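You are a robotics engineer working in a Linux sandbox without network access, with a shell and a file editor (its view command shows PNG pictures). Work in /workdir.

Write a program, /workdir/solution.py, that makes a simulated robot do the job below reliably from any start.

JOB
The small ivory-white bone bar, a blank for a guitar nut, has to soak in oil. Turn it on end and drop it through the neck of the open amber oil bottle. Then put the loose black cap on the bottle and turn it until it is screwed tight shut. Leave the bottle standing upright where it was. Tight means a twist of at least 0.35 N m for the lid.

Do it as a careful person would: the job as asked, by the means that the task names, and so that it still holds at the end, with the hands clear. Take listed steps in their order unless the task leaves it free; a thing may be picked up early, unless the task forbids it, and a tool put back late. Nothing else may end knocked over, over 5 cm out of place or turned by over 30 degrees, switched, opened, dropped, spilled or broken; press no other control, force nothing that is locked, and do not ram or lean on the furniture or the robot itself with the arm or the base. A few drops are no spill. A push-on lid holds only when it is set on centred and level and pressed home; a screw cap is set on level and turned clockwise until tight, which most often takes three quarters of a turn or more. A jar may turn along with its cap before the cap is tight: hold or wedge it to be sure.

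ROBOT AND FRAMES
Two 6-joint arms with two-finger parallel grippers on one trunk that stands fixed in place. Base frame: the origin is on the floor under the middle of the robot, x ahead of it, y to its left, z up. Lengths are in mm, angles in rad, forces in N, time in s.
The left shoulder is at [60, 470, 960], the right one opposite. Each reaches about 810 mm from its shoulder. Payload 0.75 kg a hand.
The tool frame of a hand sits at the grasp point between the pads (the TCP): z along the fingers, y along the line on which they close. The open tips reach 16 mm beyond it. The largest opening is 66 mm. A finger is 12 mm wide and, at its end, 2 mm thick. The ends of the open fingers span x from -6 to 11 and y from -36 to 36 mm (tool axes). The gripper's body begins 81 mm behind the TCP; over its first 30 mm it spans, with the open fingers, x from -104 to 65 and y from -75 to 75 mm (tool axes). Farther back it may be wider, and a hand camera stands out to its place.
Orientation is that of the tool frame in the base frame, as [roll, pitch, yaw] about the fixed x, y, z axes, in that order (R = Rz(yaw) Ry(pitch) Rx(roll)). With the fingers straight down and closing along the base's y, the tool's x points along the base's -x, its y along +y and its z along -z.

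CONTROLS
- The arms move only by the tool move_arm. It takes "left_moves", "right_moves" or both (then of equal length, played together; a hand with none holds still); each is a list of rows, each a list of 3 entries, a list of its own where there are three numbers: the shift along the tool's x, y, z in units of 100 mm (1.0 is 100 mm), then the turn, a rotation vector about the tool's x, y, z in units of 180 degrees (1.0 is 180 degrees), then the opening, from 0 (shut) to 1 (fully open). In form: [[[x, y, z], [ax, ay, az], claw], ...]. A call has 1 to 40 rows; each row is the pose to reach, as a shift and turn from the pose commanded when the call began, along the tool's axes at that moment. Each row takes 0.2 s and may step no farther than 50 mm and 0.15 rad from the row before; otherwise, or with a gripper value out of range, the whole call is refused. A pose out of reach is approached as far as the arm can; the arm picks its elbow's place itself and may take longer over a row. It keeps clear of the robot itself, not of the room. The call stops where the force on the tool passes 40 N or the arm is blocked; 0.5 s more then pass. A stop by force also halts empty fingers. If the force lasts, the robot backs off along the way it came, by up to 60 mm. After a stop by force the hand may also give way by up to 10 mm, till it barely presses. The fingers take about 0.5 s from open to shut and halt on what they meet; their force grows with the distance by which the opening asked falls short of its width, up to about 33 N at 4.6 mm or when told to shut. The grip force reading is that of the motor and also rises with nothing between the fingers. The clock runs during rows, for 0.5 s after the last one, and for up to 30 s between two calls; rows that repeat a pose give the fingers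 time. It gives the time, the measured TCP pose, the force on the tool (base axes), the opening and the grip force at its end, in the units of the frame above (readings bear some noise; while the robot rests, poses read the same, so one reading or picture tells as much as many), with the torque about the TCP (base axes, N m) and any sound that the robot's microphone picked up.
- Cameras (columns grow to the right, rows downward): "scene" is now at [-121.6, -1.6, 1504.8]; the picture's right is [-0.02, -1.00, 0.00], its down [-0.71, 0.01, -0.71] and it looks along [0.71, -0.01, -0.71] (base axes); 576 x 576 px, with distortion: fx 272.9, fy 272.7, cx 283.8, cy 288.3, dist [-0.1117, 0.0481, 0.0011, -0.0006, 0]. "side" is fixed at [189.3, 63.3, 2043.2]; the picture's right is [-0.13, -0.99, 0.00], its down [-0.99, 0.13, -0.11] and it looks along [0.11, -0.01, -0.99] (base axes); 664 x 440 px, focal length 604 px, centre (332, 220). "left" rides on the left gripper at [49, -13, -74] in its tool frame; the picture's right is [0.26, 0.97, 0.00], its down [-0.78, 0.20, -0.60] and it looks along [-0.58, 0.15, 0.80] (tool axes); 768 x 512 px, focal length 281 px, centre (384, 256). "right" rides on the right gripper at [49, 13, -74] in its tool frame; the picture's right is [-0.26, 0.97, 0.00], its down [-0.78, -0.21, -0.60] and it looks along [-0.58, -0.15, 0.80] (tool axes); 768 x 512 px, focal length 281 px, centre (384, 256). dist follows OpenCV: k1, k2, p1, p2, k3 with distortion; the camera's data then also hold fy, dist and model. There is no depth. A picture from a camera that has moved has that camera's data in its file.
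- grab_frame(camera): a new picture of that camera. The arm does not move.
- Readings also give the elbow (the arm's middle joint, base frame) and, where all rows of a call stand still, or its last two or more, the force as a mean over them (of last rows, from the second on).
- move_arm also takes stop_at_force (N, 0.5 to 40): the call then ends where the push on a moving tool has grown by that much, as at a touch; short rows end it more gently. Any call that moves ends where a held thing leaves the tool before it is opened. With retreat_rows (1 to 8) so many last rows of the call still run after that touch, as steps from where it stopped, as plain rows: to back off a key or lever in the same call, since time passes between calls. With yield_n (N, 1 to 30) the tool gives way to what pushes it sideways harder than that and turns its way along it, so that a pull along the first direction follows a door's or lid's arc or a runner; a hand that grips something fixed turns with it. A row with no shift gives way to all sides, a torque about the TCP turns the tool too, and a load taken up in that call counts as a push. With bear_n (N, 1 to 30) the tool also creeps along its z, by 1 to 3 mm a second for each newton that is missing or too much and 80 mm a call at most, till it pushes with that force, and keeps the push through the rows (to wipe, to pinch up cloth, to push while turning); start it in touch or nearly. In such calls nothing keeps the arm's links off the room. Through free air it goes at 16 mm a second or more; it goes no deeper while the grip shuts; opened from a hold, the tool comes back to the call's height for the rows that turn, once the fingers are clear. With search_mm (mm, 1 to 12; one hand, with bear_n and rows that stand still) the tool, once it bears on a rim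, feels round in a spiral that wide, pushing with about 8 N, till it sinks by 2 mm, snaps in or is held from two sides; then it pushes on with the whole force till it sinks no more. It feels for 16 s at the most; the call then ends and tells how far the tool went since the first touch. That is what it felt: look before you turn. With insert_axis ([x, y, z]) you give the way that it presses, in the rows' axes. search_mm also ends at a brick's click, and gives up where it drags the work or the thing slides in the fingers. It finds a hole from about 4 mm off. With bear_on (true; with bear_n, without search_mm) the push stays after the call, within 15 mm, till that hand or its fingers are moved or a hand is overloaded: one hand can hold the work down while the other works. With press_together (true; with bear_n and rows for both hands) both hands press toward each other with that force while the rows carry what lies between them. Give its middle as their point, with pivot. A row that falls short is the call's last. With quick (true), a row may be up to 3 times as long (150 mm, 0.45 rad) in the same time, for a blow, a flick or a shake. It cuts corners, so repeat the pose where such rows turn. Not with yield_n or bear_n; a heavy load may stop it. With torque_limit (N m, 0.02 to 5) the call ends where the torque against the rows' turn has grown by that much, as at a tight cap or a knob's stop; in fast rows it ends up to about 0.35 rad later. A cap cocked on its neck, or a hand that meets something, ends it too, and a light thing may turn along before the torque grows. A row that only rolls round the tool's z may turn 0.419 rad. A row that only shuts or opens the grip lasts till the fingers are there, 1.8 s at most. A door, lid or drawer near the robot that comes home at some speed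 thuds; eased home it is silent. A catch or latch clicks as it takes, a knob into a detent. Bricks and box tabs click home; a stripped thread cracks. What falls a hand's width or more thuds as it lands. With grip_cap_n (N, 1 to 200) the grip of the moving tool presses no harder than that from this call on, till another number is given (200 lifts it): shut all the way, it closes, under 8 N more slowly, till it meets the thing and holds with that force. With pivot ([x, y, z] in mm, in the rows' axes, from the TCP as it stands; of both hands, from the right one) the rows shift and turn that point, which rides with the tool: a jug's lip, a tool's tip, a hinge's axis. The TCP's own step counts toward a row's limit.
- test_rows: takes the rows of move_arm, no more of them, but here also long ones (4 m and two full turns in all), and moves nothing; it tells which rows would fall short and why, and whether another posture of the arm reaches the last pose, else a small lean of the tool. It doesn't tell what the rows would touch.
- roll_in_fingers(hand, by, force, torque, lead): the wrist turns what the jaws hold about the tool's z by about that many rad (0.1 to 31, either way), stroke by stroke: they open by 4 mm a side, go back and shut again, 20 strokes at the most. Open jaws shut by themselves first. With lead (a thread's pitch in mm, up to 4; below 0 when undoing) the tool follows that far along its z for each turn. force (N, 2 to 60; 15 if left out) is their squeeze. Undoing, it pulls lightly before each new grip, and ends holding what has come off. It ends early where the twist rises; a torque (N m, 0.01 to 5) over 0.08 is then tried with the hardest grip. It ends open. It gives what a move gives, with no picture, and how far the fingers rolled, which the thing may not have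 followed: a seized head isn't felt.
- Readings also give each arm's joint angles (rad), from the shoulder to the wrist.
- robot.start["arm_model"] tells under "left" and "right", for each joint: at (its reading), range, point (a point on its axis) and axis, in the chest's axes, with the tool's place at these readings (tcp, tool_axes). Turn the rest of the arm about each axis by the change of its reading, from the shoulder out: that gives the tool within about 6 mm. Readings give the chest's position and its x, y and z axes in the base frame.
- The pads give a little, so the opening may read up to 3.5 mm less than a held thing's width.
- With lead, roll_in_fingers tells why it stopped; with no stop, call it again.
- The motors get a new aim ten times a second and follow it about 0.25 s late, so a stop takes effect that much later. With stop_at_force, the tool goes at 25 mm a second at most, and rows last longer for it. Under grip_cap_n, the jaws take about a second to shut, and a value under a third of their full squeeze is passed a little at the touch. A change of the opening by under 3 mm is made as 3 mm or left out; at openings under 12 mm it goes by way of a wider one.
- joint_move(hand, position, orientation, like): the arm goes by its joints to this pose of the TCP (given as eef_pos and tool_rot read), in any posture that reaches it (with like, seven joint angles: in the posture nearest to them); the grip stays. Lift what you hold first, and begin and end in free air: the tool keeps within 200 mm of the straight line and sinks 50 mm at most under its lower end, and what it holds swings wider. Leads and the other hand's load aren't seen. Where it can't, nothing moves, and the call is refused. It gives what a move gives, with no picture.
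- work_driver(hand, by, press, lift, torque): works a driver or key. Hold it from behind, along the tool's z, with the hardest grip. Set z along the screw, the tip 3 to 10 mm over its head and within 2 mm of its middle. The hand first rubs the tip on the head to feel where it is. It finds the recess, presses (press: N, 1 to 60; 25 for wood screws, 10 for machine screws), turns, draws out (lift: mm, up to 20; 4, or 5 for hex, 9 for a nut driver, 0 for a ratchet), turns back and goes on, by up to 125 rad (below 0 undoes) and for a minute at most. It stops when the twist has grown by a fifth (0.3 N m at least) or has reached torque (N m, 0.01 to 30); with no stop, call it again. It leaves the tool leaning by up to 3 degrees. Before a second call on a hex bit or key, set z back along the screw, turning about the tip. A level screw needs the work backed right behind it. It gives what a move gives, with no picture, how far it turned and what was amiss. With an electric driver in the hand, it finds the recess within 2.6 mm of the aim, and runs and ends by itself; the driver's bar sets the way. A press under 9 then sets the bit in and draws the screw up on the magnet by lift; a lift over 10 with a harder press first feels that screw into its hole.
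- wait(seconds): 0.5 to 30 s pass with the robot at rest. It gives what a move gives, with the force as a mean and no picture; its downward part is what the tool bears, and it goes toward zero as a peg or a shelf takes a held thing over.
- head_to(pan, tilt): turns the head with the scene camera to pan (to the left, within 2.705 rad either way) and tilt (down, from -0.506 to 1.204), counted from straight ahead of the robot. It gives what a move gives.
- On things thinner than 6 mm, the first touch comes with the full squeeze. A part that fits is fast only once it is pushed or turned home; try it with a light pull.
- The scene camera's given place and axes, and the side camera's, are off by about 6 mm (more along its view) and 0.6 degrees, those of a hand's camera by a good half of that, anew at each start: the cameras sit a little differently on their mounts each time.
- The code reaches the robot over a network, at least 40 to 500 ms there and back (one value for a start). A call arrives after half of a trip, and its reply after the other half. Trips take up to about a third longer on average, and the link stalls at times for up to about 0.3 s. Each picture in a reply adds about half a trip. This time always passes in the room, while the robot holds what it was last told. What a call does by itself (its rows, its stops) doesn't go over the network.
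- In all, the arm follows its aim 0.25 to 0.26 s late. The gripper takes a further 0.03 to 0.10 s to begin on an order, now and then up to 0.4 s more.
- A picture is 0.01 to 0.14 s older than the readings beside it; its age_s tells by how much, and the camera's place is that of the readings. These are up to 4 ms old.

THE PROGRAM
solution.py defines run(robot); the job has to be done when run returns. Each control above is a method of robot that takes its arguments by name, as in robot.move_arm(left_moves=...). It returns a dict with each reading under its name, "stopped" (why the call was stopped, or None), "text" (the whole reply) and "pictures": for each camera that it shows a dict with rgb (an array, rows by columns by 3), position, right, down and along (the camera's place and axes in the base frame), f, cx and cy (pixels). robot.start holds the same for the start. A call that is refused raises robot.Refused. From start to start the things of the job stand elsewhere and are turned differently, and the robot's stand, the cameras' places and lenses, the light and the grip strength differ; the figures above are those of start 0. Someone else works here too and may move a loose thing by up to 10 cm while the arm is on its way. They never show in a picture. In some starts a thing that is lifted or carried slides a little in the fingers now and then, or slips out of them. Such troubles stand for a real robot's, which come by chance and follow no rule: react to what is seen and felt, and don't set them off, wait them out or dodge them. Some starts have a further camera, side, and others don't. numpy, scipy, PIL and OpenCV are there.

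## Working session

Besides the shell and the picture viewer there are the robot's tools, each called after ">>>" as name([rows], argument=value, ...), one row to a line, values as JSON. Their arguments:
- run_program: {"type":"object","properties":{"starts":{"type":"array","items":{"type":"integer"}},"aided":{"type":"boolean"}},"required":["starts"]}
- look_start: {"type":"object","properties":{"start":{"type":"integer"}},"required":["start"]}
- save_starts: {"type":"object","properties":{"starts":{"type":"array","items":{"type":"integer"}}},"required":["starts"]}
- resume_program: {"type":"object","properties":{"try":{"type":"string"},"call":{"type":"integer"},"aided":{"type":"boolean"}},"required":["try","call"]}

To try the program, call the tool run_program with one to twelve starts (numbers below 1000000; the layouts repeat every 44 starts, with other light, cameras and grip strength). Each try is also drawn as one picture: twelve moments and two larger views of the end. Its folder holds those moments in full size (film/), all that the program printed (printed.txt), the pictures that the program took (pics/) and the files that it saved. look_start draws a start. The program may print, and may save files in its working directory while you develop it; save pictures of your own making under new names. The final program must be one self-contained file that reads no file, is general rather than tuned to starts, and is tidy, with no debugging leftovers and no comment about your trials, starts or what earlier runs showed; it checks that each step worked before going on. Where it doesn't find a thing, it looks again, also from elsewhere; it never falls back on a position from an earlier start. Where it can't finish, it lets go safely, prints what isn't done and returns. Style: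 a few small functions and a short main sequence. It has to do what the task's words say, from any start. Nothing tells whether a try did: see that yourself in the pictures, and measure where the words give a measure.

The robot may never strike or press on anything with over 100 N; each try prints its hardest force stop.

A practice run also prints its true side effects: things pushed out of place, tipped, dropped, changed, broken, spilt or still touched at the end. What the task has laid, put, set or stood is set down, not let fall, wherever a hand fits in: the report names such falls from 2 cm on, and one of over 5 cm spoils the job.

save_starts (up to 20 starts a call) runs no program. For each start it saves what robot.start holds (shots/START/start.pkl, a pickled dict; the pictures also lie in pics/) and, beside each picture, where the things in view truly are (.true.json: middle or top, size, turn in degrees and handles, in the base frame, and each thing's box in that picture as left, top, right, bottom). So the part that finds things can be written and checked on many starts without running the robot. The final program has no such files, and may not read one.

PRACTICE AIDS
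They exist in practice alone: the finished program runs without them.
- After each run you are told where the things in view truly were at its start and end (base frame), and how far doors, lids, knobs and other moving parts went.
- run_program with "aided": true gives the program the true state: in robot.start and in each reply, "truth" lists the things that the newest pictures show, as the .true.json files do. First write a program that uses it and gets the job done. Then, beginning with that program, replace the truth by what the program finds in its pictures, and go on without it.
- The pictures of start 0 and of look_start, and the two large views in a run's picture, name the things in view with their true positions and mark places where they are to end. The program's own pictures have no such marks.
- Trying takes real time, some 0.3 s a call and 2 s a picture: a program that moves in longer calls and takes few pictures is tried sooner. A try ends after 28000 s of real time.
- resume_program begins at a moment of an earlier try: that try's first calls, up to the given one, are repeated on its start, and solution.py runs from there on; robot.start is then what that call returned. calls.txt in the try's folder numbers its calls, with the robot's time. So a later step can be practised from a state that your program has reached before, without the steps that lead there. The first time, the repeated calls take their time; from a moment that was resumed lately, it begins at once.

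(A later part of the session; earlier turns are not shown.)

```bash
cd /workdir && cat src/a_geom* src/b_kin* src/c_view* src/d_see*
```

```text
"""Drop the bone nut blank into the oil bottle and screw the cap on tight.

Both arms first calibrate themselves on the wood grain of the bench, so that hand cameras and fingers share one
exact frame. Lengths are in mm, angles in rad, poses are 4 x 4 matrices in that frame.
"""
import itertools
from contextlib import contextmanager, suppress
from dataclasses import dataclass, replace

import cv2
import numpy as np
from numpy.linalg import inv, norm
from scipy.spatial.distance import cdist
from scipy.spatial.transform import Rotation

X, Y, Z = np.eye(3)
DEG = np.pi / 180
BENCH = 900.0                                   # height of the bench top


class Failed(Exception):
    """A step could not be done."""


# ---------------------------------------------------------------- geometry

def rot(axis, angle=1.0):
    return cv2.Rodrigues(np.asarray(axis, float) * angle)[0]


def rotvec(R):
    return Rotation.from_matrix(R[:3, :3]).as_rotvec()


def frame(R=np.eye(3), p=(0, 0, 0)):
    T = np.eye(4)
    T[:3, :3], T[:3, 3] = R, p
    return T


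def twist(x):
    return frame(rot(x[:3]), x[3:6])


def apply(T, points):
    return np.asarray(points, float) @ T[:3, :3].T + T[:3, 3]


def shifted(T, by):
    return frame(p=by) @ T


def between(A, B, step):
    """Poses on the straight way from A to B, at most step apart."""
    shift, turn = B[:3, 3] - A[:3, 3], rotvec(inv(A) @ B)
    n = int(max(norm(shift) / step, norm(turn) / 0.06)) + 1
    return [frame(A[:3, :3] @ rot(turn, k / n), A[:3, 3] + shift * k / n) for k in range(1, n + 1)]


def aim(heading, pitch, roll=0.0):
    """Tool axes with the fingers swung up from straight down by pitch, toward heading."""
    return rot(Z, heading) @ rot(Y, -pitch) @ np.diag([-1.0, 1, -1]) @ rot(Z, roll)


def fit(residual, sigma, widths):
    """Robust Gauss-Newton fit with Gaussian priors round zero; one step for each outlier width."""
    x = np.zeros(len(sigma))
    for width in widths:
        r = residual(x)
        J = np.array([(residual(x + step) - r) * 1e3 for step in np.diag(sigma * 1e-3)]).T
        Jw = 0.1 * J.T / (width ** 2 + r ** 2)
        x -= sigma * np.linalg.solve(Jw @ J + np.eye(len(x)), Jw @ r + x / sigma)
    return x
# ---------------------------------------------------------------- one arm

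JOINTS = [0, 1, 3, 4, 5, 6]
PARK = np.array([0, -0.337, 1.585, 0, 1.9, 0])


class Kinematics:
    """Closed-form model of an arm, and the errors (base, joint zeros, camera mount) between readings and truth."""

    def __init__(self, start, name):
        model = start["arm_model"][name]
        points = np.array(model["point"])
        upper = points[3] - points[1]
        self.name, self.sign = name, model["axis"][0][2]
        self.shoulder = points[1] + start["chest position"]
        self.links = norm(upper), norm(points[5] - points[3]), norm(model["tcp"] - points[5])
        self.bend = np.arctan2(upper @ rot(Z, self.sign * model["at"][0]) @ X, upper[2]) - model["at"][1]
        self.limits = np.array(model["range"])[JOINTS]
        self.set_errors(np.zeros(17))

    def set_errors(self, x):
        self.base = frame(p=self.shoulder) @ twist(x[:6]) @ frame(p=-self.shoulder)
        self.zeros = np.r_[0, x[6:11]]
        self.mount = twist(x[11:])

    def fk(self, q):
        turn = rot(Z, self.sign * q[0])
        forearm = turn @ rot(Y, q[1] + q[2] - np.pi / 2)
        R = forearm @ rot(X, self.sign * q[3]) @ rot(Y, q[4]) @ rot(X, self.sign * q[5]) @ rot(Y, np.pi / 2)
        directions = [turn @ rot(Y, q[1] + self.bend) @ Z, forearm[:, 0], R[:, 2]]
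        return frame(R, self.shoulder + np.dot(self.links, directions))

    def ik(self, T):
        """The joint angles for T, with the wrist bent the way it is at the start; infinite if T is out of reach."""
        a, b, hand = self.links
        wrist = T[:3, 3] - T[:3, 2] * hand - self.shoulder
        d = norm(wrist)
        if not 100 < d < a + b:
            return np.full(6, np.inf)
        heading, rise = np.arctan2(wrist[1], wrist[0]), np.arcsin(wrist[2] / d)
        lift = np.pi / 2 - rise - np.arccos((a * a + d * d - b * b) / (2 * a * d)) - self.bend
        dip = np.arccos((b * b + d * d - a * a) / (2 * b * d)) - rise
        M = (rot(Z, heading) @ rot(Y, dip)).T @ T[:3, :3] @ rot(Y, -np.pi / 2)
        return np.array([self.sign * heading, lift, dip + np.pi / 2 - lift, self.sign * np.arctan2(M[1, 0], -M[2, 0]),
                         np.arccos(np.clip(M[0, 0], -1, 1)), self.sign * np.arctan2(M[0, 1], M[0, 2])])

    def true_pose(self, q):
        return self.base @ self.fk(q + self.zeros)

    def joints_for(self, T):
        """The joint readings at which the tool truly is at T."""
        q = self.ik(inv(self.base) @ T) - self.zeros
        if np.any(q < self.limits[:, 0] + 0.06) or np.any(q > self.limits[:, 1] - 0.06) or q[4] < 0.1:
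            raise Failed(f"a pose is out of the {self.name} arm's reach")
        return q

    def stretch(self, T):
        return norm(T[:3, 3] - T[:3, 2] * self.links[2] - self.shoulder)

    def bearing(self, point):
        return np.arctan2(point[1] - self.shoulder[1], point[0] - self.shoulder[0])

    def lag(self, q):
        """How far each joint's command must be off its place to move it backward, and forward."""
        arm = norm((apply(self.fk(q), -100 * Z) - self.shoulder)[:2])
        return np.array([[-2, -0.080 * arm, -12, -2, -4, -3], [2, -0.009 * arm, -2, 2, 4, 3]]) / 1000


# ---------------------------------------------------------------- pictures

MAP_ORIGIN, MAP_STEP, MAP_SIZE = np.array([210.0, -480.0]), 0.8, (720, 1200)


class View:
    """A hand camera's picture with the camera's true pose."""

    def __init__(self, arm, q, picture):
        self.arm, self.q, rgb = arm, q, picture["rgb"].astype(np.float32)
        self.rgb = picture["rgb"]  #DEV
        axes = np.array([picture[key] for key in ("right", "down", "along")]).T
        self.read = frame(Rotation.from_matrix(axes).as_matrix(), picture["position"])
        f = picture["f"]
        self.K = np.array([[f, 0, picture["cx"] - 0.5], [0, f, picture["cy"] - 0.5], [0, 0, 1]])
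        self.colour = np.log(cv2.GaussianBlur(rgb, (0, 0), 0.6) + 20)
        self.level = self.colour[..., 1:].mean(2)
        self.pale = self.level > np.percentile(self.level, 92) - 0.55
        self.glare = (rgb.min(2) > 250).mean()
        self.update()

    def update(self):
        self.T = self.arm.true_pose(self.q) @ inv(self.arm.fk(self.q)) @ self.read @ self.arm.mount
        self.eye, self.rays = self.T[:3, 3], (self.T[:3, :3] @ inv(self.K)).T

    def project(self, points):
        p = (points - self.eye) @ self.T[:3, :3] @ self.K.T
        return p[..., :2] / np.maximum(p[..., 2:], 1e-3)

    def on_bench(self, pixels):
        rays = pixels @ self.rays[:2] + self.rays[2]
        return self.eye + rays * (BENCH - self.eye[2]) / rays[:, 2:]

    def from_above(self, image, z=BENCH):
        """The image laid onto the plane at height z; zero where that is not seen, or only at a flat angle."""
        corner = np.r_[MAP_ORIGIN, z] - self.eye
        H = self.K @ self.T[:3, :3].T @ np.c_[X * MAP_STEP, Y * MAP_STEP, corner]
        out = cv2.warpPerspective(image.astype(np.float32), H, MAP_SIZE, flags=cv2.WARP_INVERSE_MAP | cv2.INTER_LINEAR)
        i, j = np.arange(MAP_SIZE[0])[None], np.arange(MAP_SIZE[1])[:, None]
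        far = np.hypot(corner[0] + i * MAP_STEP, corner[1] + j * MAP_STEP) > -2 * corner[2]
        out[far | (H[2, 0] * i + H[2, 1] * j + H[2, 2] < 1)] = 0
        return out


def shrunk(mask, radius):
    return cv2.erode(mask.astype(np.uint8), cv2.getStructuringElement(cv2.MORPH_ELLIPSE, (2 * radius + 1,) * 2))


def masked_blur(image, mask, sigma):
    mask = mask.astype(np.float32)
    return cv2.GaussianBlur(image * mask, (0, 0), sigma) / (cv2.GaussianBlur(mask, (0, 0), sigma) + 1e-4)


# ---------------------------------------------------------------- calibration

ERROR_SIZES = np.r_[0.7 * DEG, 0.7 * DEG, 2 * DEG, 2, 2, 2, [3 * DEG] * 5, [0.4 * DEG] * 3, 3, 3, 5]


def grain_features(view):
    """SIFT features of the bench's grain seen from above: places on the bench, pixels, descriptors."""
    mask = view.from_above(shrunk(view.pale, 3)) > 0.99
    if mask.sum() < 5000:
        return None
    level = view.from_above(view.level)
    grain = (masked_blur(level, mask, 0.8) - masked_blur(level, mask, 6)) * mask
    grain = np.clip(128 + 22 * grain / (np.median(np.abs(grain[mask])) + 1e-4), 0, 255).astype(np.uint8)
    sift = cv2.SIFT_create(1200, contrastThreshold=0.01, edgeThreshold=20)
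    keys, descriptors = sift.detectAndCompute(grain, shrunk(mask, 6))
    if len(keys) < 20:
        return None
    places = MAP_ORIGIN + MAP_STEP * np.array([key.pt for key in keys])
    return places, view.project(np.c_[places, np.full(len(places), BENCH)]), descriptors


def match_grain(a, b):
    """Pixels of the same spots of the bench in two views."""
    near = (cdist(a[0], b[0]) < 90).astype(np.uint8)
    best = cv2.BFMatcher().knnMatch(a[2], b[2], 2, mask=near)
    pairs = np.array([(m[0].queryIdx, m[0].trainIdx) for m in best
                      if len(m) == 2 and m[0].distance < 0.8 * m[1].distance])
    if len(pairs) < 12:
        return None
    good = cv2.findHomography(a[0][pairs[:, 0]], b[0][pairs[:, 1]], cv2.RANSAC, 1.5)[1].ravel() > 0
    pairs = pairs[good][::1 + good.sum() // 80]
    return (a[1][pairs[:, 0]], b[1][pairs[:, 1]]) if len(pairs) >= 10 else None


def calibrate(arms, views):
    """Fits both arms' errors so that all views agree on the bench.

    Returns the spots of bare bench that agree, and for each arm how many of its views take part.
    """
    seen = [(view, features) for view in views if (features := grain_features(view))]
    links = [(v, w, *pixels) for (v, a), (w, b) in itertools.combinations(seen, 2) if (pixels := match_grain(a, b))]
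    if not links:
        return np.zeros((0, 2)), [0, 0]

    def gaps(x):
        for arm, errors in zip(arms, x.reshape(2, -1)):
            arm.set_errors(errors)
        for view in views:
            view.update()
        return [np.c_[w.project(v.on_bench(a)) - b, v.project(w.on_bench(b)) - a] for v, w, a, b in links]

    x = fit(lambda x: np.concatenate(gaps(x)).ravel(), np.tile(ERROR_SIZES, 2), [30, 10, 3, 1, 0.5, 0.5])
    agree = [norm(gap, axis=1) < 1.5 for gap in gaps(x)]
    calibrate.x = x; calibrate.med = np.median(np.abs(np.concatenate(gaps(x))))  #DEV
    used = {view for link, good in zip(links, agree) if good.mean() > 0.5 for view in link[:2]}
    spots = np.concatenate([v.on_bench(a[good])[:, :2] for (v, _, a, _), good in zip(links, agree)])
    return spots, [sum(view.arm is arm for view in used) for arm in arms]


# ---------------------------------------------------------------- things

def cylinder(radius, *heights):
    return np.array([radius * rot(Z, k * np.pi / 16) @ X + z * Z for k in range(32) for z in heights])


def box(*spans):
    return np.array(list(itertools.product(*spans)), float)


@dataclass(eq=False)
class Thing:
    """A thing's shape, in a frame on the bench under its middle.

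    A part is a convex shape and the mixes of log colours of which one rises from outside to inside, or None for any edge.
    """
    name: str
    parts: list
    patch: tuple                # height, length and width of the level patch by which it is spotted from above
    least: float                # the share of its outlines that must show
    balls: list                 # (x, y, z, radius) that fill it, to keep clear of
    held: list = None           # the parts that show while it is held over the bottle, from its foot
    pose: np.ndarray = None


RIM = 128.0                     # height of the bottle's mouth
BRIGHT, WARM = np.array([[0, 0.5, 0.5]]), np.array([[4, 0, -2], [0, 4, -2]])
RING = [(cylinder(13.6, 110, 111.5), -WARM), (cylinder(10.9, 110.8), WARM)]     # black, round the bottle's neck
CAPPED = [(cylinder(14, 110, RIM + 5), np.array([[-6, 0, 4.5]])), (cylinder(13.6, RIM + 4), None)]
FLANKS = [(np.r_[cylinder(23.8, 1, 80), cylinder(11.5, 108)], None)]


def bottle_shape():
    balls = [(0, 0, z, r) for z, r in ((5, 25), (25, 25), (45, 25), (65, 25), (85, 22), (105, 15), (118, 15))]
    return Thing("bottle", RING, (80, 40, 40), 0.5, balls)


def cap_shape():
    outside = cylinder(14, 0, 16), -2.5 * BRIGHT
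    return Thing("cap", [outside], (8, 24, 24), 0.7, [(0, 0, 3, 16)], [outside, (cylinder(13.6, 16), None)])


def bar_shape(height=9):
    """The bar lying on its narrow side, 9 high, or on its broad side, 5 high."""
    width = 14 - height
    top = box((-22, 22), (-width / 2, width / 2), [height])
    free_end = box((-height / 2, height / 2), (-width / 2, width / 2), (0, 26))
    balls = [(x, 0, 3, 7) for x in (-17, -6, 6, 17)]
    return Thing("bar", [(top, 8 * BRIGHT)], (height, 42, width - 1), 0.78, balls, [(free_end, None)])


def balls_of(*things):
    return np.concatenate([np.c_[apply(t.pose, np.array(t.balls)[:, :3]), np.array(t.balls)[:, 3]]
                           for t in things if t.pose is not None] + [[(0, 0, 0, 0)]])


ON_BENCH = np.diag([0, 0, 0.04, 1, 1, 0])[2:5]
IN_FINGERS = np.diag([0, 0.04, 0, 1, 0, 1])[1::2]


def outline(view, corners):
    """Points round the silhouette of a convex shape, and their outward directions in the picture."""
    pixels = view.project(corners).astype(np.float32)
    ring = cv2.convexHull(pixels, returnPoints=False).ravel()
    ring = np.r_[ring, ring[0]]
    sides = np.diff(pixels[ring], axis=0)
    way = np.r_[0, np.cumsum(norm(sides, axis=1))]
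    at = (np.arange(80) + 0.5) / 80 * way[-1]
    along = sides[np.searchsorted(way, at) - 1]
    points = np.array([np.interp(at, way, c) for c in corners[ring].T]).T
    return points, along[:, ::-1] * [1, -1] / norm(along, axis=1, keepdims=True)


def contrast(view, parts, poses, gap):
    """For each pose, the share of the parts' outlines that lies on edges of the picture."""
    colour, moves, scores = np.where(view.arm.clear[..., None], view.colour, np.float32("nan")), poses @ inv(poses[0]), []
    for corners, mixes in parts:
        points, out = outline(view, apply(poses[0], corners))
        pixels = view.project(points @ moves[:, :3, :3].transpose(0, 2, 1) + moves[:, None, :3, 3]).clip(-9, 9999)
        side = out[:, ::-1] * [1, -1]
        inner, outer, ahead, behind = (cv2.remap(colour, np.float32(pixels + gap * way), None, cv2.INTER_LINEAR,
                                                 borderValue=[np.nan] * 3) for way in (-out, out, side - out, -side - out))
        if mixes is None:
            rise = 8 * (norm(inner - outer, axis=2) - norm(ahead - behind, axis=2))
        else:
            rise = ((inner - outer) @ mixes.T).max(2)
        scores.append(np.tanh(np.nan_to_num(rise)).mean(1))
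    return np.mean(scores, 0)


def settle(views, parts, pose, freedoms):
    """Searches ever finer along the freedoms (twists in the thing's frame) for a near pose that fits the views."""
    best = 0
    for reach, scale, gap in ((5, 1.7, 2.5), (2, 1, 2), (3, 0.4, 1.5), (2, 0.15, 1.2)):
        steps = best + scale * box(*[sorted(range(-reach, reach + 1), key=abs)] * len(freedoms))
        poses = pose @ np.array([twist(x) for x in steps @ freedoms])
        best = steps[np.argmax(sum(contrast(view, parts, poses, gap) for view in views) - 0.007 * norm(steps, axis=1))]
    pose = pose @ twist(best @ freedoms)
    scores = sorted(contrast(view, parts, pose[None], 1.8)[0] for view in views)
    return pose, np.mean(scores[-1 - len(scores) // 8:])


def candidates(thing, views, bench):
    """The likeliest poses of a thing on the bench, from all views laid over each other at its height."""
    (height, length, width), gain = thing.patch, thing.parts[0][1][0].sum()
    total = count = 0
    for view in views:
        mask = view.from_above(view.arm.clear, BENCH + height) > 0.99
        level = view.from_above(view.level, BENCH + height)
        total = total + np.tanh((level - masked_blur(level, mask & (view.from_above(view.pale, BENCH + height) > 0.5), 20)) * gain) * mask
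        count = count + mask
    merged = (total / (count + 0.5)).astype(np.float32)
    grid = np.dstack(np.meshgrid(*[np.arange(-45, 46) * MAP_STEP] * 2))
    yaws, answers = np.arange(0, np.pi, 0.13) if length > width else [0], []
    for yaw in yaws:
        beyond = (np.abs(grid @ rot(Z, yaw)[:2, :2]) - [length / 2, width / 2]).max(2)
        inner, outer = beyond < 0, (beyond > 1) & (beyond < 3 + width / 3)
        answers.append(cv2.filter2D(merged, -1, inner / inner.sum() - outer / outer.sum()))
    best = np.max(answers, 0) * bench
    for _ in range(4):
        j, i = np.unravel_index(best.argmax(), best.shape)
        cv2.circle(best, (int(i), int(j)), 30, 0, -1)
        yield frame(rot(Z, yaws[np.argmax([a[j, i] for a in answers])]), np.r_[MAP_ORIGIN + MAP_STEP * np.array([i, j]), BENCH])


def bench_map(spots):
    """The part of the map that the spots span."""
    hull = cv2.convexHull(((spots - MAP_ORIGIN) / MAP_STEP).astype(np.int32))
    return cv2.fillConvexPoly(np.zeros(MAP_SIZE[::-1], np.uint8), hull, 1)
```

```bash
cd /workdir && cat src/e_arm* src/f_plan*
```

```text
# ---------------------------------------------------------------- moving an arm

OPEN = 66.0
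FINGERS = np.array([[(-8, 30, -20), (12, 42, 16)], [(-8, -42, -20), (12, -30, 16)],
                    [(-25, 30, -81), (27, 68, -20)], [(-25, -68, -81), (27, -30, -20)]])
BODY = np.array([[(-45, -75, -130), (65, 75, -81)], [(-104, -35, -130), (0, 35, -81)],
                 [(-45, -45, -240), (45, 45, -130)], [(36, -28, -88), (56, 28, -62)]])
BODY_CORNERS = np.concatenate([box(*part.T) for part in BODY])
HIGH = 1060.0                                   # a hand that travels keeps above this


def lowest(T):
    return min(apply(T, BODY_CORNERS)[:, 2].min(), T[2, 3] - 35)


def clearance(T, balls):
    """The least gap between the open hand and some balls (x, y, z, radius)."""
    centres, parts = apply(inv(T), balls[:, :3])[:, None], np.r_[FINGERS, BODY]
    return (norm(centres - np.clip(centres, parts[:, 0], parts[:, 1]), axis=2) - balls[:, 3:]).min()


class Arm(Kinematics):
    """An arm that is moved by true poses."""

    def __init__(self, robot, name):
        super().__init__(robot.start, name)
        self.robot, self.opening, self.other, self.clear = robot, OPEN, None, None
        self.note(robot.start)
        self.command = self.q

    def note(self, reply):
        position, turn, joints, self.width = (reply[f"{self.name}_{key}"] for key in
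                                              ("eef_pos", "tool_rot", "joint angles", "gripper_width"))
        joints = np.array(joints)[JOINTS]
        finer = self.ik(frame(Rotation.from_euler("xyz", turn).as_matrix(), position))
        self.q = finer if np.abs(finer - joints).max() < 0.03 else joints

    @property
    def pose(self):
        return self.true_pose(self.q)

    def call(self, control, **arguments):
        try:
            reply = getattr(self.robot, control)(**arguments)
        except self.robot.Refused as refusal:
            raise Failed(f"the {self.name} arm refused to move: {refusal}")
        for arm in (self, self.other):
            arm.note(reply)
            if reply["stopped"]:                # after a stop both arms are told to stay where they are
                arm.command = arm.q + arm.lag(arm.q).mean(0)
        if reply["stopped"]:
            raise Failed(f"the {self.name} arm {reply['stopped']}")
        return reply

    def look(self):
        """A picture from where the hand is; if the bench is burnt out in it, the best of three."""
        self.call("wait", seconds=0.5)
        views = []
        while not views or len(views) < 3 and views[-1].glare > 0.08:
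            views.append(View(self, self.q, self.robot.grab_frame(camera=self.name)["pictures"][self.name]))
        return min(views, key=lambda view: view.glare)

    def send(self, commands, openings, **options):
        """One call of move_arm, from the first joint command through the others."""
        steps = inv(self.fk(commands[0])) @ np.array([self.fk(q) for q in commands[1:]])
        rows = [[(step[:3, 3] / 100).tolist(), (rotvec(step) / np.pi).tolist(), float(opening / OPEN)]
                for step, opening in zip(steps, openings)]
        self.command = commands[-1]
        return self.call("move_arm", **{f"{self.name}_moves": rows}, **options)

    def follow(self, path):
        """Moves through joint angles, each joint commanded ahead by the lag that it has in its direction."""
        at, lead, commands = self.q, self.command - self.q, [self.command]
        for q in path:
            moves = np.abs(q - at) > 0.001
            lead, at = np.where(moves, np.where(q < at, *self.lag(q)), lead), np.where(moves, q, at)
            step = inv(self.fk(commands[-1])) @ self.fk(at + lead)
            rows = int(max(norm(step[:3, 3]) / 45, norm(rotvec(step)) / 0.14)) + 1
            commands += list(np.linspace(commands[-1], at + lead, rows + 1)[1:])
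        for first in range(0, len(commands) - 1, 20):
            self.send(commands[first:first + 21], [self.opening] * 20)

    def trace(self, poses):
        path = [self.joints_for(T) for T in poses]
        if np.abs(np.diff([self.q] + path, axis=0)).max() > 0.7:
            raise Failed(f"the {self.name} wrist cannot follow the way")
        self.follow(path)

    def glide(self, T, step=10, corrections=3):
        """Goes straight to T, and corrects what the soft joints have left."""
        self.trace(between(self.pose, T, step))
        for _ in range(corrections):
            error = inv(T) @ self.pose
            if norm(error[:3, 3]) < 0.9 and norm(rotvec(error)) < 0.012:
                return
            if norm(error[:3, 3]) > 13:
                raise Failed(f"something is in the {self.name} hand's way")
            self.command = self.slack()
            self.trace([T])

    def slack(self):
        """The command nearest to the present one with which the arm presses on nothing."""
        return self.q + np.clip(self.command - self.q, *self.lag(self.q))

    def let_go(self, opening=OPEN):
        self.send([self.command, self.slack()], [self.opening])
        self.grip(opening)

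    def grip(self, opening, **options):
        """Opens or shuts the fingers slowly. Returns the width that they come to."""
        steps = int(abs(opening - self.opening) / 7)
        openings = np.r_[np.linspace(self.width, opening, steps + 1)[1:], [opening] * 4]
        self.opening = opening
        self.send([self.command] * (len(openings) + 1), openings, **options)
        return self.width

    def roll(self, angle, rows, rest=0, **options):
        """Turns the last joint, clockwise as seen from the wrist. Returns the torque about the vertical."""
        turn = np.r_[np.linspace(0, angle, rows + 1), [angle] * rest]
        commands = self.command + np.outer(turn, [0, 0, 0, 0, 0, self.sign])
        return self.send(commands, [self.opening] * (rows + rest), **options)[f"{self.name}_wrist_torque"][2]

    def raised(self, q, height):
        """q with the whole arm swung up at the shoulder till the hand is above height."""
        while lowest(self.true_pose(q)) < height and q[1] > self.limits[1, 0] + 0.1:
            q = q - [0, 0.02, 0, 0, 0, 0]
        return q

    def travel(self, q):
        """Goes up, over everything on the bench to above q, and down to it."""
        for height in HIGH + np.arange(0, 250, 20):
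            start, end = self.raised(self.q, height), self.raised(q, height)
            if min(lowest(self.true_pose(way)) for way in np.linspace(start, end, 20)) > HIGH - 10:
                break
        for goal, step in ((start, 0.035), (end, 0.06), (q, 0.035)):
            rows = int(np.abs((goal - self.q) * [1, 1, 1, 0.5, 0.5, 0.5]).max() / step + 0.7)
            self.follow(np.linspace(self.q, goal, rows + 1)[1:])

    def park(self):
        """Takes the open hand out of the way. The last, absolute move makes the command known exactly again."""
        self.opening = OPEN
        if norm(self.q - PARK) > 0.2:
            self.travel(PARK)
        if self.command is not PARK:
            self.command, T = PARK, self.fk(PARK)
            self.call("joint_move", hand=self.name, position=T[:3, 3].tolist(), like=np.insert(PARK, 2, 0).tolist(),
                      orientation=Rotation.from_matrix(T[:3, :3]).as_euler("xyz").tolist())


# ---------------------------------------------------------------- choosing poses

def cheapest(options, what):
    best = min(options, key=lambda option: option[0], default=(np.inf,))
    if best[0] == np.inf:
        raise Failed(f"found no way to {what}")
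    return best


def strain(arm, T):
    """How badly T suits the arm: far stretched, with a straight wrist, or near the ends of its joints."""
    try:
        q, stretch = np.abs(arm.joints_for(T)), arm.stretch(T)
    except Failed:
        return np.inf
    cost = (max(stretch - 480, 0) ** 2 + max(270 - stretch, 0) ** 2) / 500 if stretch < 585 else np.inf
    return cost + q[3] + 60 * max(0.3 - q[4], 0) + 60 * max(q[3] - 2.7, q[5] - 2.8, 0)


def effort(arm, T, balls):
    """What it costs to come down to T: strain, and nearness to the bench and to the balls."""
    cost = strain(arm, T)
    if cost == np.inf:
        return cost
    gap = min(clearance(shifted(T, height * Z), balls) for height in range(0, 150, 25))
    gap = min(gap, apply(T, BODY_CORNERS)[:, 2].min() - BENCH)
    return cost + max(25 - gap, 0) ** 2 / 20 if gap > 5 else np.inf


def pinch(point, heading, pitch, gap):
    """The tool pose with the fingertips round point, and their lowest corner gap above the bench."""
    R = aim(heading, pitch)
    position = point - R @ [2, 0, 12]
    position[2] = BENCH + gap + 16 * np.cos(pitch) + 6 * np.sin(pitch)
    return frame(R, position)


def bar_grasps(bar, arm):
    """Ways to take the bar by one end: cost, tool pose, and the pose of its other end in the tool.

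    With a skew, the fingers turn the bar as they shut.
    """
    middle = apply(bar.pose, Z * bar.patch[0] / 2)
    for end, pitch, skew in itertools.product((1, -1), np.arange(10, 55, 8) * DEG, np.arange(-3, 4) * 17 * DEG):
        along, hold = end * bar.pose[:3, 0], 13 - 4 * abs(skew)
        heading, point = np.arctan2(along[1], along[0]), middle - hold * along
        foot = frame(rot(Z, heading) @ rot(Y, -np.pi / 2), middle + 22 * along)
        yield (130 * abs(skew) ** 3 + 6 * abs(pitch - 0.6), pinch(point, heading + skew, pitch, 1),
               inv(pinch(point, heading, pitch, 1)) @ foot)


def cap_grasps(cap, arm):
    """Ways to take the cap: cost, tool pose, and the pose of its underside in the tool."""
    centre = cap.pose[:3, 3]
    for pitch, turn in itertools.product(np.arange(0, 60, 8) * DEG, np.arange(-6, 7) * 20 * DEG):
        heading = arm.bearing(centre) + turn
        T = pinch(centre + 3 * np.sin(pitch) * rot(Z, heading) @ X, heading, pitch, 3)
        yield 6 * pitch + abs(turn), T, inv(T) @ frame(rot(Z, heading), centre)


def bottle_grasp(arm, point, turn=0.3, pitch=1.3):
    return frame(aim(arm.bearing(point) + turn, pitch), np.r_[point[:2], BENCH + 60]) @ frame(p=-4 * Z)


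def over_mouth(bottle, turn, height):
    return frame(rot(Z, turn), bottle.pose[:3, 3] + (RIM + height) * Z)


def turn_over_mouth(arm, foot, bottle):
    """How best to turn a held thing over the bottle, so that the other hand sees it from the side: cost, turn."""
    sight = rot(Z, arm.other.bearing(bottle.pose[:3, 3])) @ X
    poses = {turn: over_mouth(bottle, turn, 15) @ inv(foot) for turn in np.arange(24) * 15 * DEG}
    return min((strain(arm, T) + 15 * (T[:3, 0] @ sight) ** 2 + 15 * (T[:3, 2] @ sight) ** 2, turn)
               for turn, T in poses.items())


def lookout(arm, point, heading=None):
    """Joint angles at which the hand's camera looks down at point, if possible along heading or against it."""
    options = []
    for turn, roll, pitch in itertools.product(np.arange(-3, 4) * 15 * DEG, (2.7, -2.7, np.pi), (1.05, 0.8)):
        way = arm.bearing(point) + turn
        R = aim(way, pitch, roll)
        for distance in (140, 190):
            T = frame(R, point - distance * R[:, 2])
            cost = 0 if heading is None else 30 * np.sin(way - heading) ** 2 - 20 * pitch
            options.append((cost + strain(arm, T) + abs(turn) + distance / 20, T))
    return arm.joints_for(cheapest(options, "look there")[1])
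```

```bash
cd /workdir && cat src/g_job*
```

```text
# ---------------------------------------------------------------- the two arms and the bench

# Stations of a hand, from its shoulder: bearing (degrees), radius, height, pitch and roll (degrees).
CALIBRATION_STATIONS = [(45, 400, 1100, 0, 0), (52, 490, 1100, 25, 0), (58, 490, 1100, 25, -85), (36, 490, 1100, 25, 85),
                        (45, 400, 1100, 0, 100), (45, 500, 1100, 20, 160)]
SEARCH_STATIONS = [(25, 560, 1125, 52, 160), (47, 590, 1125, 52, 160), (66, 560, 1125, 52, 160), (55, 440, 1125, 52, 160),
                   (40, 620, 1140, 65, 160)]


class Cell:
    """Both arms and what is known of the things on the bench."""

    def __init__(self, robot):
        left, right = self.arms = [Arm(robot, name) for name in ("left", "right")]
        left.other, right.other = right, left
        self.bottle, self.bar, self.cap = bottle_shape(), bar_shape(), cap_shape()
        self.bench = self.home = None
        self.swings = itertools.cycle((0, 6, -6))

    @property
    def things(self):
        """The things that are still loose on the bench."""
        return [thing for thing in (self.bottle, self.bar, self.cap) if thing]

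    def balls(self, but=None):
        return balls_of(*(thing for thing in self.things if thing is not but))

    def tour(self, stations):
        """Pictures from the stations, by one hand after the other; each tour is swung a little to another side."""
        views, swing = [], next(self.swings)
        for arm in self.arms:
            arm.other.park()
            for bearing, radius, height, pitch, roll in stations:
                heading = arm.sign * (bearing + swing) * DEG
                position = np.r_[arm.shoulder[:2], height] + radius * rot(Z, heading) @ X
                T = frame(aim(heading, pitch * DEG, arm.sign * roll * DEG), position)
                arm.travel(arm.ik(T))
                views.append(arm.look())
        self.arms[1].park()
        return views

    def survey(self):
        """Calibrates the arms, and finds the bench and the things on it."""
        views = self.tour(CALIBRATION_STATIONS + SEARCH_STATIONS)
        spots, counts = calibrate(self.arms, views)
        if min(counts) < 7:
            raise Failed("too little of the bench was seen to calibrate the arms")
        self.bench = bench_map(spots)
        for arm in self.arms:
            arm.clear = shrunk(np.any([view.pale for view in views if view.arm is arm], 0), 2)
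        self.search_all(views)

    def confirm(self, thing, views, pose):
        """Whether the views show the thing near pose; if so, that is its pose from now on."""
        pose, score = settle(views, thing.parts, pose, ON_BENCH[thing is not self.bar:])
        if score > thing.least:
            thing.pose = pose
        return score > thing.least

    def search(self, thing, views):
        """Whether the views show the thing, where it was last seen or anywhere else on the bench."""
        last, thing.pose = [] if thing.pose is None else [thing.pose], None
        return any(self.confirm(thing, views, pose) for pose in itertools.chain(last, candidates(thing, views, self.bench)))

    def find_capped(self, views):
        """Whether the views show the bottle with its cap on; if so, the two are one thing from now on."""
        capped = replace(self.bottle, parts=CAPPED)
        if self.search(capped, views):
            self.bottle, self.cap = capped, None
        return self.cap is None

    def search_all(self, views):
        if self.cap and not self.bar:
            self.find_capped(views)
        for thing in self.things:
            if not self.search(thing, views) and thing is self.bar:
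                self.bar = bar_shape(14 - thing.patch[0])
                self.search(self.bar, views)

    def on_bench(self, point, margin):
        i, j = ((point[:2] - MAP_ORIGIN) / MAP_STEP).astype(int)
        n = int(margin / MAP_STEP)
        return min(i, j) >= n and self.bench[j - n:j + n + 1, i - n:i + n + 1].all()

    def check(self, thing, *arms):
        """Measures the thing anew from where these hands are. Returns their views."""
        for _ in range(2):
            views = [arm.look() for arm in arms]
            if self.confirm(thing, views, thing.pose):
                return views
        raise Failed(f"the {thing.name} is no longer where it was")

    def place_of(self, thing):
        if thing.pose is None:
            raise Failed(f"the {thing.name} was not found")
        return thing.pose[:3, 3]


# ---------------------------------------------------------------- the bottle

def work_place(cell):
    """Where one hand can hold the bottle while the other comes straight down on it: the holder and the place."""
    now, balls, options = cell.place_of(cell.bottle), cell.balls(but=cell.bottle), []
    home = now if cell.home is None else cell.home
    for holder, x, y in itertools.product(cell.arms, range(270, 520, 15), range(-300, 301, 15)):
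        place, turner = np.array([x, y, BENCH]), holder.other
        if cell.on_bench(place, 45):
            cost = strain(turner, frame(aim(turner.bearing(place), 0), place + (RIM + 15) * Z))
            cost += sum(strain(holder, bottle_grasp(holder, point)) for point in (home, now, place))
            room = norm(balls[:, :2] - place[:2], axis=1).min()
            options.append((cost + norm(place - now) / 60 + max(130 - room, 0) ** 2 / 150, holder, place))
    return cheapest(options, "place the bottle for both hands")[1:]


def way_round(cell, holder, start, end):
    """Points from start to end that keep the bottle on the bench and clear of the other things."""
    balls, options = cell.balls(but=cell.bottle), []
    for dx, dy in itertools.product(range(-150, 151, 15), repeat=2):
        corner = (start + end) / 2 + [dx, dy, 0]
        points = np.r_[np.linspace(start, corner, 25), np.linspace(corner, end, 25)[1:]]
        gaps = (cdist(points[:, :2], balls[:, :2]) - balls[:, 3]).min(1) - 24
        if cell.on_bench(corner, 30):
            cost = norm(corner - start) + norm(end - corner) + (np.maximum(18 - gaps, 0) ** 2).sum()
            options.append((cost + np.hypot(dx, dy) / 50 + 8 * strain(holder, bottle_grasp(holder, corner)), points))
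    return cheapest(options, "carry the bottle")[1]


def look_at_bottle(cell, arm):
    """Measures the bottle's place with this hand's camera, if need be from other sides."""
    top = cell.place_of(cell.bottle) + RIM * Z
    arm.other.park()
    arm.opening = OPEN
    for heading in (None, arm.bearing(top) + 0.6, arm.bearing(top) - 0.6):
        arm.travel(arm.raised(lookout(arm, top, heading), HIGH))
        if cell.confirm(cell.bottle, [arm.look()], cell.bottle.pose):
            return
    raise Failed("the bottle is no longer where it was")


def hold_bottle(cell, holder, way, pitches):
    """Takes the bottle round its body, so that it can be carried along the way. Returns the grasp's turn and pitch."""
    balls, bottle = cell.balls(but=cell.bottle), cell.bottle
    _, turn, pitch = cheapest(((max(effort(holder, bottle_grasp(holder, point, turn, pitch), balls) for point in way[::6])
                                + 3 * abs(turn) - 10 * pitch, turn, pitch)
                               for turn in np.arange(-6, 7) * 0.1 for pitch in pitches), "hold the bottle")
    look_at_bottle(cell, holder)
    T = bottle_grasp(holder, bottle.pose[:3, 3], turn, pitch)
    holder.travel(holder.joints_for(T @ frame(p=-55 * Z)))
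    seen, score = settle([holder.look()], FLANKS, bottle.pose, ON_BENCH[1:])
    if score < 0.48:
        raise Failed("the bottle is no longer where it was")
    holder.glide(T @ frame(p=apply(inv(T), seen[:3, 3]) * Y))
    if not 41 < holder.grip(0) < 52:
        raise Failed("the bottle is not in the fingers")
    return turn, pitch


def leave_bottle(holder):
    holder.let_go()
    holder.glide(holder.pose @ frame(p=-55 * Z), corrections=0)


def move_bottle(cell, holder, place):
    """Carries the bottle just above the bench and stands it at place."""
    way = way_round(cell, holder, cell.place_of(cell.bottle), place)
    grasp = hold_bottle(cell, holder, way, (1.1, 1.2, 1.3))
    cell.home = way[0] if cell.home is None else cell.home
    poses = [shifted(bottle_grasp(holder, point, *grasp), 12 * Z) for point in way]
    try:
        holder.glide(shifted(holder.pose, 12 * Z), 4, corrections=1)
        holder.trace(poses[1:])
        tr('carried', holder.pose[:3, 3] - poses[-1][:3, 3], holder.width); holder.look()  #DEV
    finally:
        holder.glide(shifted(holder.pose, (BENCH + 56 - holder.pose[2, 3]) * Z), 3, corrections=0)
        cell.bottle.pose = frame(p=np.r_[apply(holder.pose, 4 * Z)[:2], BENCH])
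        leave_bottle(holder)


def bring_bottle(cell):
    """Sees to it that the bottle stands where both hands can work on it. Returns the hand that is to hold it."""
    holder, place = work_place(cell)
    tr('work place', holder.name, place)  #DEV
    if norm(place - cell.place_of(cell.bottle)) > 25:
        move_bottle(cell, holder, place)
    return holder


def return_bottle(cell):
    """Stands the bottle back where it was."""
    if cell.home is not None:
        holder = min(cell.arms, key=lambda arm: sum(strain(arm, bottle_grasp(arm, point))
                                                    for point in (cell.home, cell.place_of(cell.bottle))))
        if norm(cell.place_of(cell.bottle) - cell.home) > 12:
            move_bottle(cell, holder, cell.home)
        look_at_bottle(cell, holder)
        if norm(cell.place_of(cell.bottle) - cell.home) > 12:
            raise Failed("the bottle is not back in its place")


# ---------------------------------------------------------------- the bar and the cap

def choose_grasp(cell, thing, grasps):
    """The hand and the grasp that suit both the thing's place and the bottle's: hand, tool pose, foot."""
    cell.place_of(thing)
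    balls, options, turns = cell.balls(but=thing), [], {}
    for arm in cell.arms:
        for cost, T, foot in grasps(thing, arm):
            cost += effort(arm, T, balls)
            if cost < np.inf:
                key = arm.name, round(foot[2, 2], 2)
                turns[key] = turns.get(key) or turn_over_mouth(arm, foot, cell.bottle)
                options.append((cost + turns[key][0], arm, T, foot))
    return cheapest(options, f"take the {thing.name}")[1:]


@contextmanager
def picked_up(cell, thing, grasps, widths):
    """Takes the thing and gives the hand and the thing's foot in it; lays it back if what follows fails."""
    (arm, T, foot), before = choose_grasp(cell, thing, grasps), thing.pose
    tr('pick', thing.name, arm.name, 'pitch %.0f' % (np.arccos(-T[2, 2]) / DEG))  #DEV
    arm.other.park()
    arm.opening = OPEN
    arm.travel(arm.joints_for(shifted(T, 40 * Z)))
    cell.check(thing, arm)
    T = thing.pose @ inv(before) @ T
    arm.glide(shifted(T, 10 * Z), corrections=1)
    arm.glide(T, 4, corrections=2)
    arm.grip(0, grip_cap_n=5)
    if not widths[0] < arm.grip(0, grip_cap_n=200) < widths[1]:
        raise Failed(f"the {thing.name} is not in the fingers")
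    foot = frame(p=(inv(arm.pose) @ T @ foot - foot)[:3, 3] * [1, 0, 1]) @ foot
    try:
        arm.glide(shifted(T, 40 * Z), corrections=0)
        yield arm, foot
    except Failed:
        if arm.opening == 0 and arm.grip(0) > widths[0]:
            arm.glide(shifted(arm.pose, 25 * Z), corrections=0)
            arm.other.park()
            arm.travel(arm.joints_for(shifted(T, 40 * Z)))
            arm.glide(shifted(T, 15 * Z), corrections=1)
            arm.glide(shifted(T, -2 * Z), 3, corrections=0)
        raise


def seen_in_fingers(views, thing, arm, foot):
    """The foot of the held thing in the tool as the views show it, for the thing may have slid."""
    pivot = frame(p=12 * Z)
    parts = [(apply(inv(pivot) @ foot, corners), mixes) for corners, mixes in thing.held]
    for tilt in (0, -0.6, 0.6):
        pose, score = settle(views, parts, arm.pose @ pivot @ frame(rot(Y, tilt)), IN_FINGERS)
        tr('in hand', (inv(foot) @ inv(arm.pose) @ pose @ inv(pivot) @ foot)[:3:2, 3], '%.0fd %.2f' % (rotvec(inv(arm.pose) @ pose)[1] / DEG, score))  #DEV
        if score > 0.5 and arm.width > 2:
            return inv(arm.pose) @ pose @ inv(pivot) @ foot
    raise Failed(f"the {thing.name} is not seen in the fingers")


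def peck(arm, at_rim):
    """Lowers the hand from just above at_rim. Returns whether it sinks below."""
    arm.glide(shifted(at_rim, 4 * Z), 4, corrections=2)
    with suppress(Failed):
        arm.glide(shifted(at_rim, -10 * Z), 2, corrections=0)
    tr('PECK', (arm.pose[:3, 3] - at_rim[:3, 3]).round())  #DEV
    return arm.pose[2, 3] < at_rim[2, 3] - 4.5


def lower_onto_neck(cell, thing, arm, foot, eyes):
    """Lines the held thing up with the neck under the cameras of the hands in eyes, and lowers it. Returns its foot.

    Where it meets the rim, it is lifted and tried again a little to one side.
    """
    bottle, watcher = cell.bottle, arm.other
    turn = turn_over_mouth(arm, foot, bottle)[1]
    arm.travel(arm.joints_for(over_mouth(bottle, turn, 25) @ inv(foot)))
    watcher.travel(lookout(watcher, apply(bottle.pose, RIM * Z), turn + np.pi / 2))
    for k in range(18):
        if k % 3 == 0:
            arm.glide(over_mouth(bottle, turn, 18) @ inv(foot), corrections=0)
            foot = seen_in_fingers(cell.check(bottle, *eyes), thing, arm, foot)
        if peck(arm, shifted(over_mouth(bottle, turn, 0) @ inv(foot), 0.6 * np.sqrt(k) * rot(Z, 2.4 * k) @ X)):
            return foot
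    raise Failed(f"the {thing.name} keeps meeting the bottle's rim")


def drop_bar(cell):
    """Turns the bar on end, lets it go when its foot is seen inside the neck, and looks whether it has gone."""
    bring_bottle(cell)
    bar = cell.bar
    with picked_up(cell, bar, bar_grasps, (2, 11)) as (arm, foot):
        foot = lower_onto_neck(cell, bar, arm, foot, [arm.other])
        arm.glide(shifted(arm.pose, -6 * Z), 2, corrections=0)
        in_neck = arm.pose @ seen_in_fingers([arm.other.look()], bar, arm, foot)
        x, y, z = apply(inv(cell.bottle.pose), in_neck[:3, 3])
        tr('BAR AT', np.array([x, y, z - RIM]))  #DEV
        if np.hypot(x, y) > 7 or z > RIM - 2:
            raise Failed("the bar is not inside the neck")
        arm.let_go(25)
    arm.glide(shifted(arm.pose, 35 * Z), corrections=0)
    if contrast(arm.other.look(), bar.held, in_neck[None], 1.8)[0] > 0.55:
        raise Failed("the bar has not fallen")
    cell.bar = None


def set_cap(cell):
    """Sets the cap level onto the neck, and looks whether it stays there."""
    if cell.cap is None:
        return
    bring_bottle(cell)
    with picked_up(cell, cell.cap, cap_grasps, (24, 29)) as (arm, foot):
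        lower_onto_neck(cell, cell.cap, arm, foot, [arm.other, arm])
        arm.let_go(45)
    arm.glide(shifted(arm.pose, 40 * Z), corrections=0)
    if not cell.find_capped([arm.look(), arm.other.look()]):
        raise Failed("the cap is not seen on the bottle")


def twist_tight(turner):
    """Turns on in small steps. Returns the twist that the cap then holds."""
    twists = [0]
    while len(twists) < 14 and twists[-1] < 0.55:
        twists.append(turner.roll(0.05, 2, rest=3))
    tr('TWISTS', twists, turner.robot.last[turner.other.name + '_wrist_torque'])  #DEV
    return max(twists)


def press_down(holder):
    holder.glide(shifted(holder.pose, -6 * Z), 3, corrections=0)


def screw_cap(cell):
    """One hand holds the bottle down on the bench while the other turns the cap, stroke by stroke, till it is tight."""
    holder = bring_bottle(cell)
    turner, bottle = holder.other, cell.bottle
    hold_bottle(cell, holder, [cell.place_of(bottle)], [1.35])
    press_down(holder)
    R = aim(np.arctan2(-holder.pose[1, 2], -holder.pose[0, 2]), 0, -0.9)
    turner.opening = 40
    turner.travel(turner.joints_for(frame(R, bottle.pose[:3, 3] + (RIM + 40) * Z)))
    cell.check(bottle, turner)
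    turner.glide(frame(R, bottle.pose[:3, 3] + (RIM + 8) * Z), 5)
    start, stiff = turner.q[5], False
    for _ in range(10):
        if not 24 < turner.grip(0) < 29:
            raise Failed("the cap is not between the fingers")
        if stiff and twist_tight(turner) > 0.45:
            break
        try:
            turner.roll(1.8 - turner.sign * (turner.q[5] - start), 18, torque_limit=0.3)
            stiff = False
        except Failed:
            stiff = True
            press_down(holder)
        tr('stroke', turner.sign * (turner.q[5] - start), turner.pose[:3, 3], holder.pose[:3, 3])  #DEV
        turner.grip(40)
        turner.roll(turner.sign * (start - turner.command[5]), 10)
    else:
        raise Failed("the cap does not get tight")
    turner.grip(40)
    turner.look()  #DEV
    turner.glide(shifted(turner.pose, 40 * Z), corrections=0)
    turner.park()
    leave_bottle(holder)
    holder.park()


# ---------------------------------------------------------------- the job

ATTEMPTS = 5


def withdraw(cell):
    """Opens both hands and takes them away, the higher one first."""
    for arm in sorted(cell.arms, key=lambda arm: -arm.pose[2, 3]):
        with suppress(Failed):
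            if norm(arm.q - PARK) > 0.2:
                arm.let_go()
                arm.glide(arm.pose @ frame(p=-50 * Z), corrections=0)
        with suppress(Failed):
            arm.park()


def attempt(cell, name, step):
    """Tries a step; after a failure it clears the bench, finds the things anew and tries again."""
    for count in range(ATTEMPTS):
        try:
            if count and cell.bench is not None:
                cell.search_all(cell.tour(SEARCH_STATIONS))
            step(cell)
            return True
        except Failed as failure:
            print(f"Could not {name}: {failure}.")
            tr('FAILED', failure)  #DEV
            withdraw(cell)
    return False


def run(robot):
    cell = Cell(robot)
    steps = {"find the things": Cell.survey, "drop the bar into the bottle": drop_bar, "put the cap on": set_cap,
             "screw the cap tight": screw_cap}
    undone = list(itertools.dropwhile(lambda name: attempt(cell, name, steps[name]), steps))
    if not attempt(cell, "stand the bottle back", return_bottle):
        undone.append("stand the bottle back")
    withdraw(cell)
    print(f"Not done: {', '.join(undone)}." if undone else "Done.")
```

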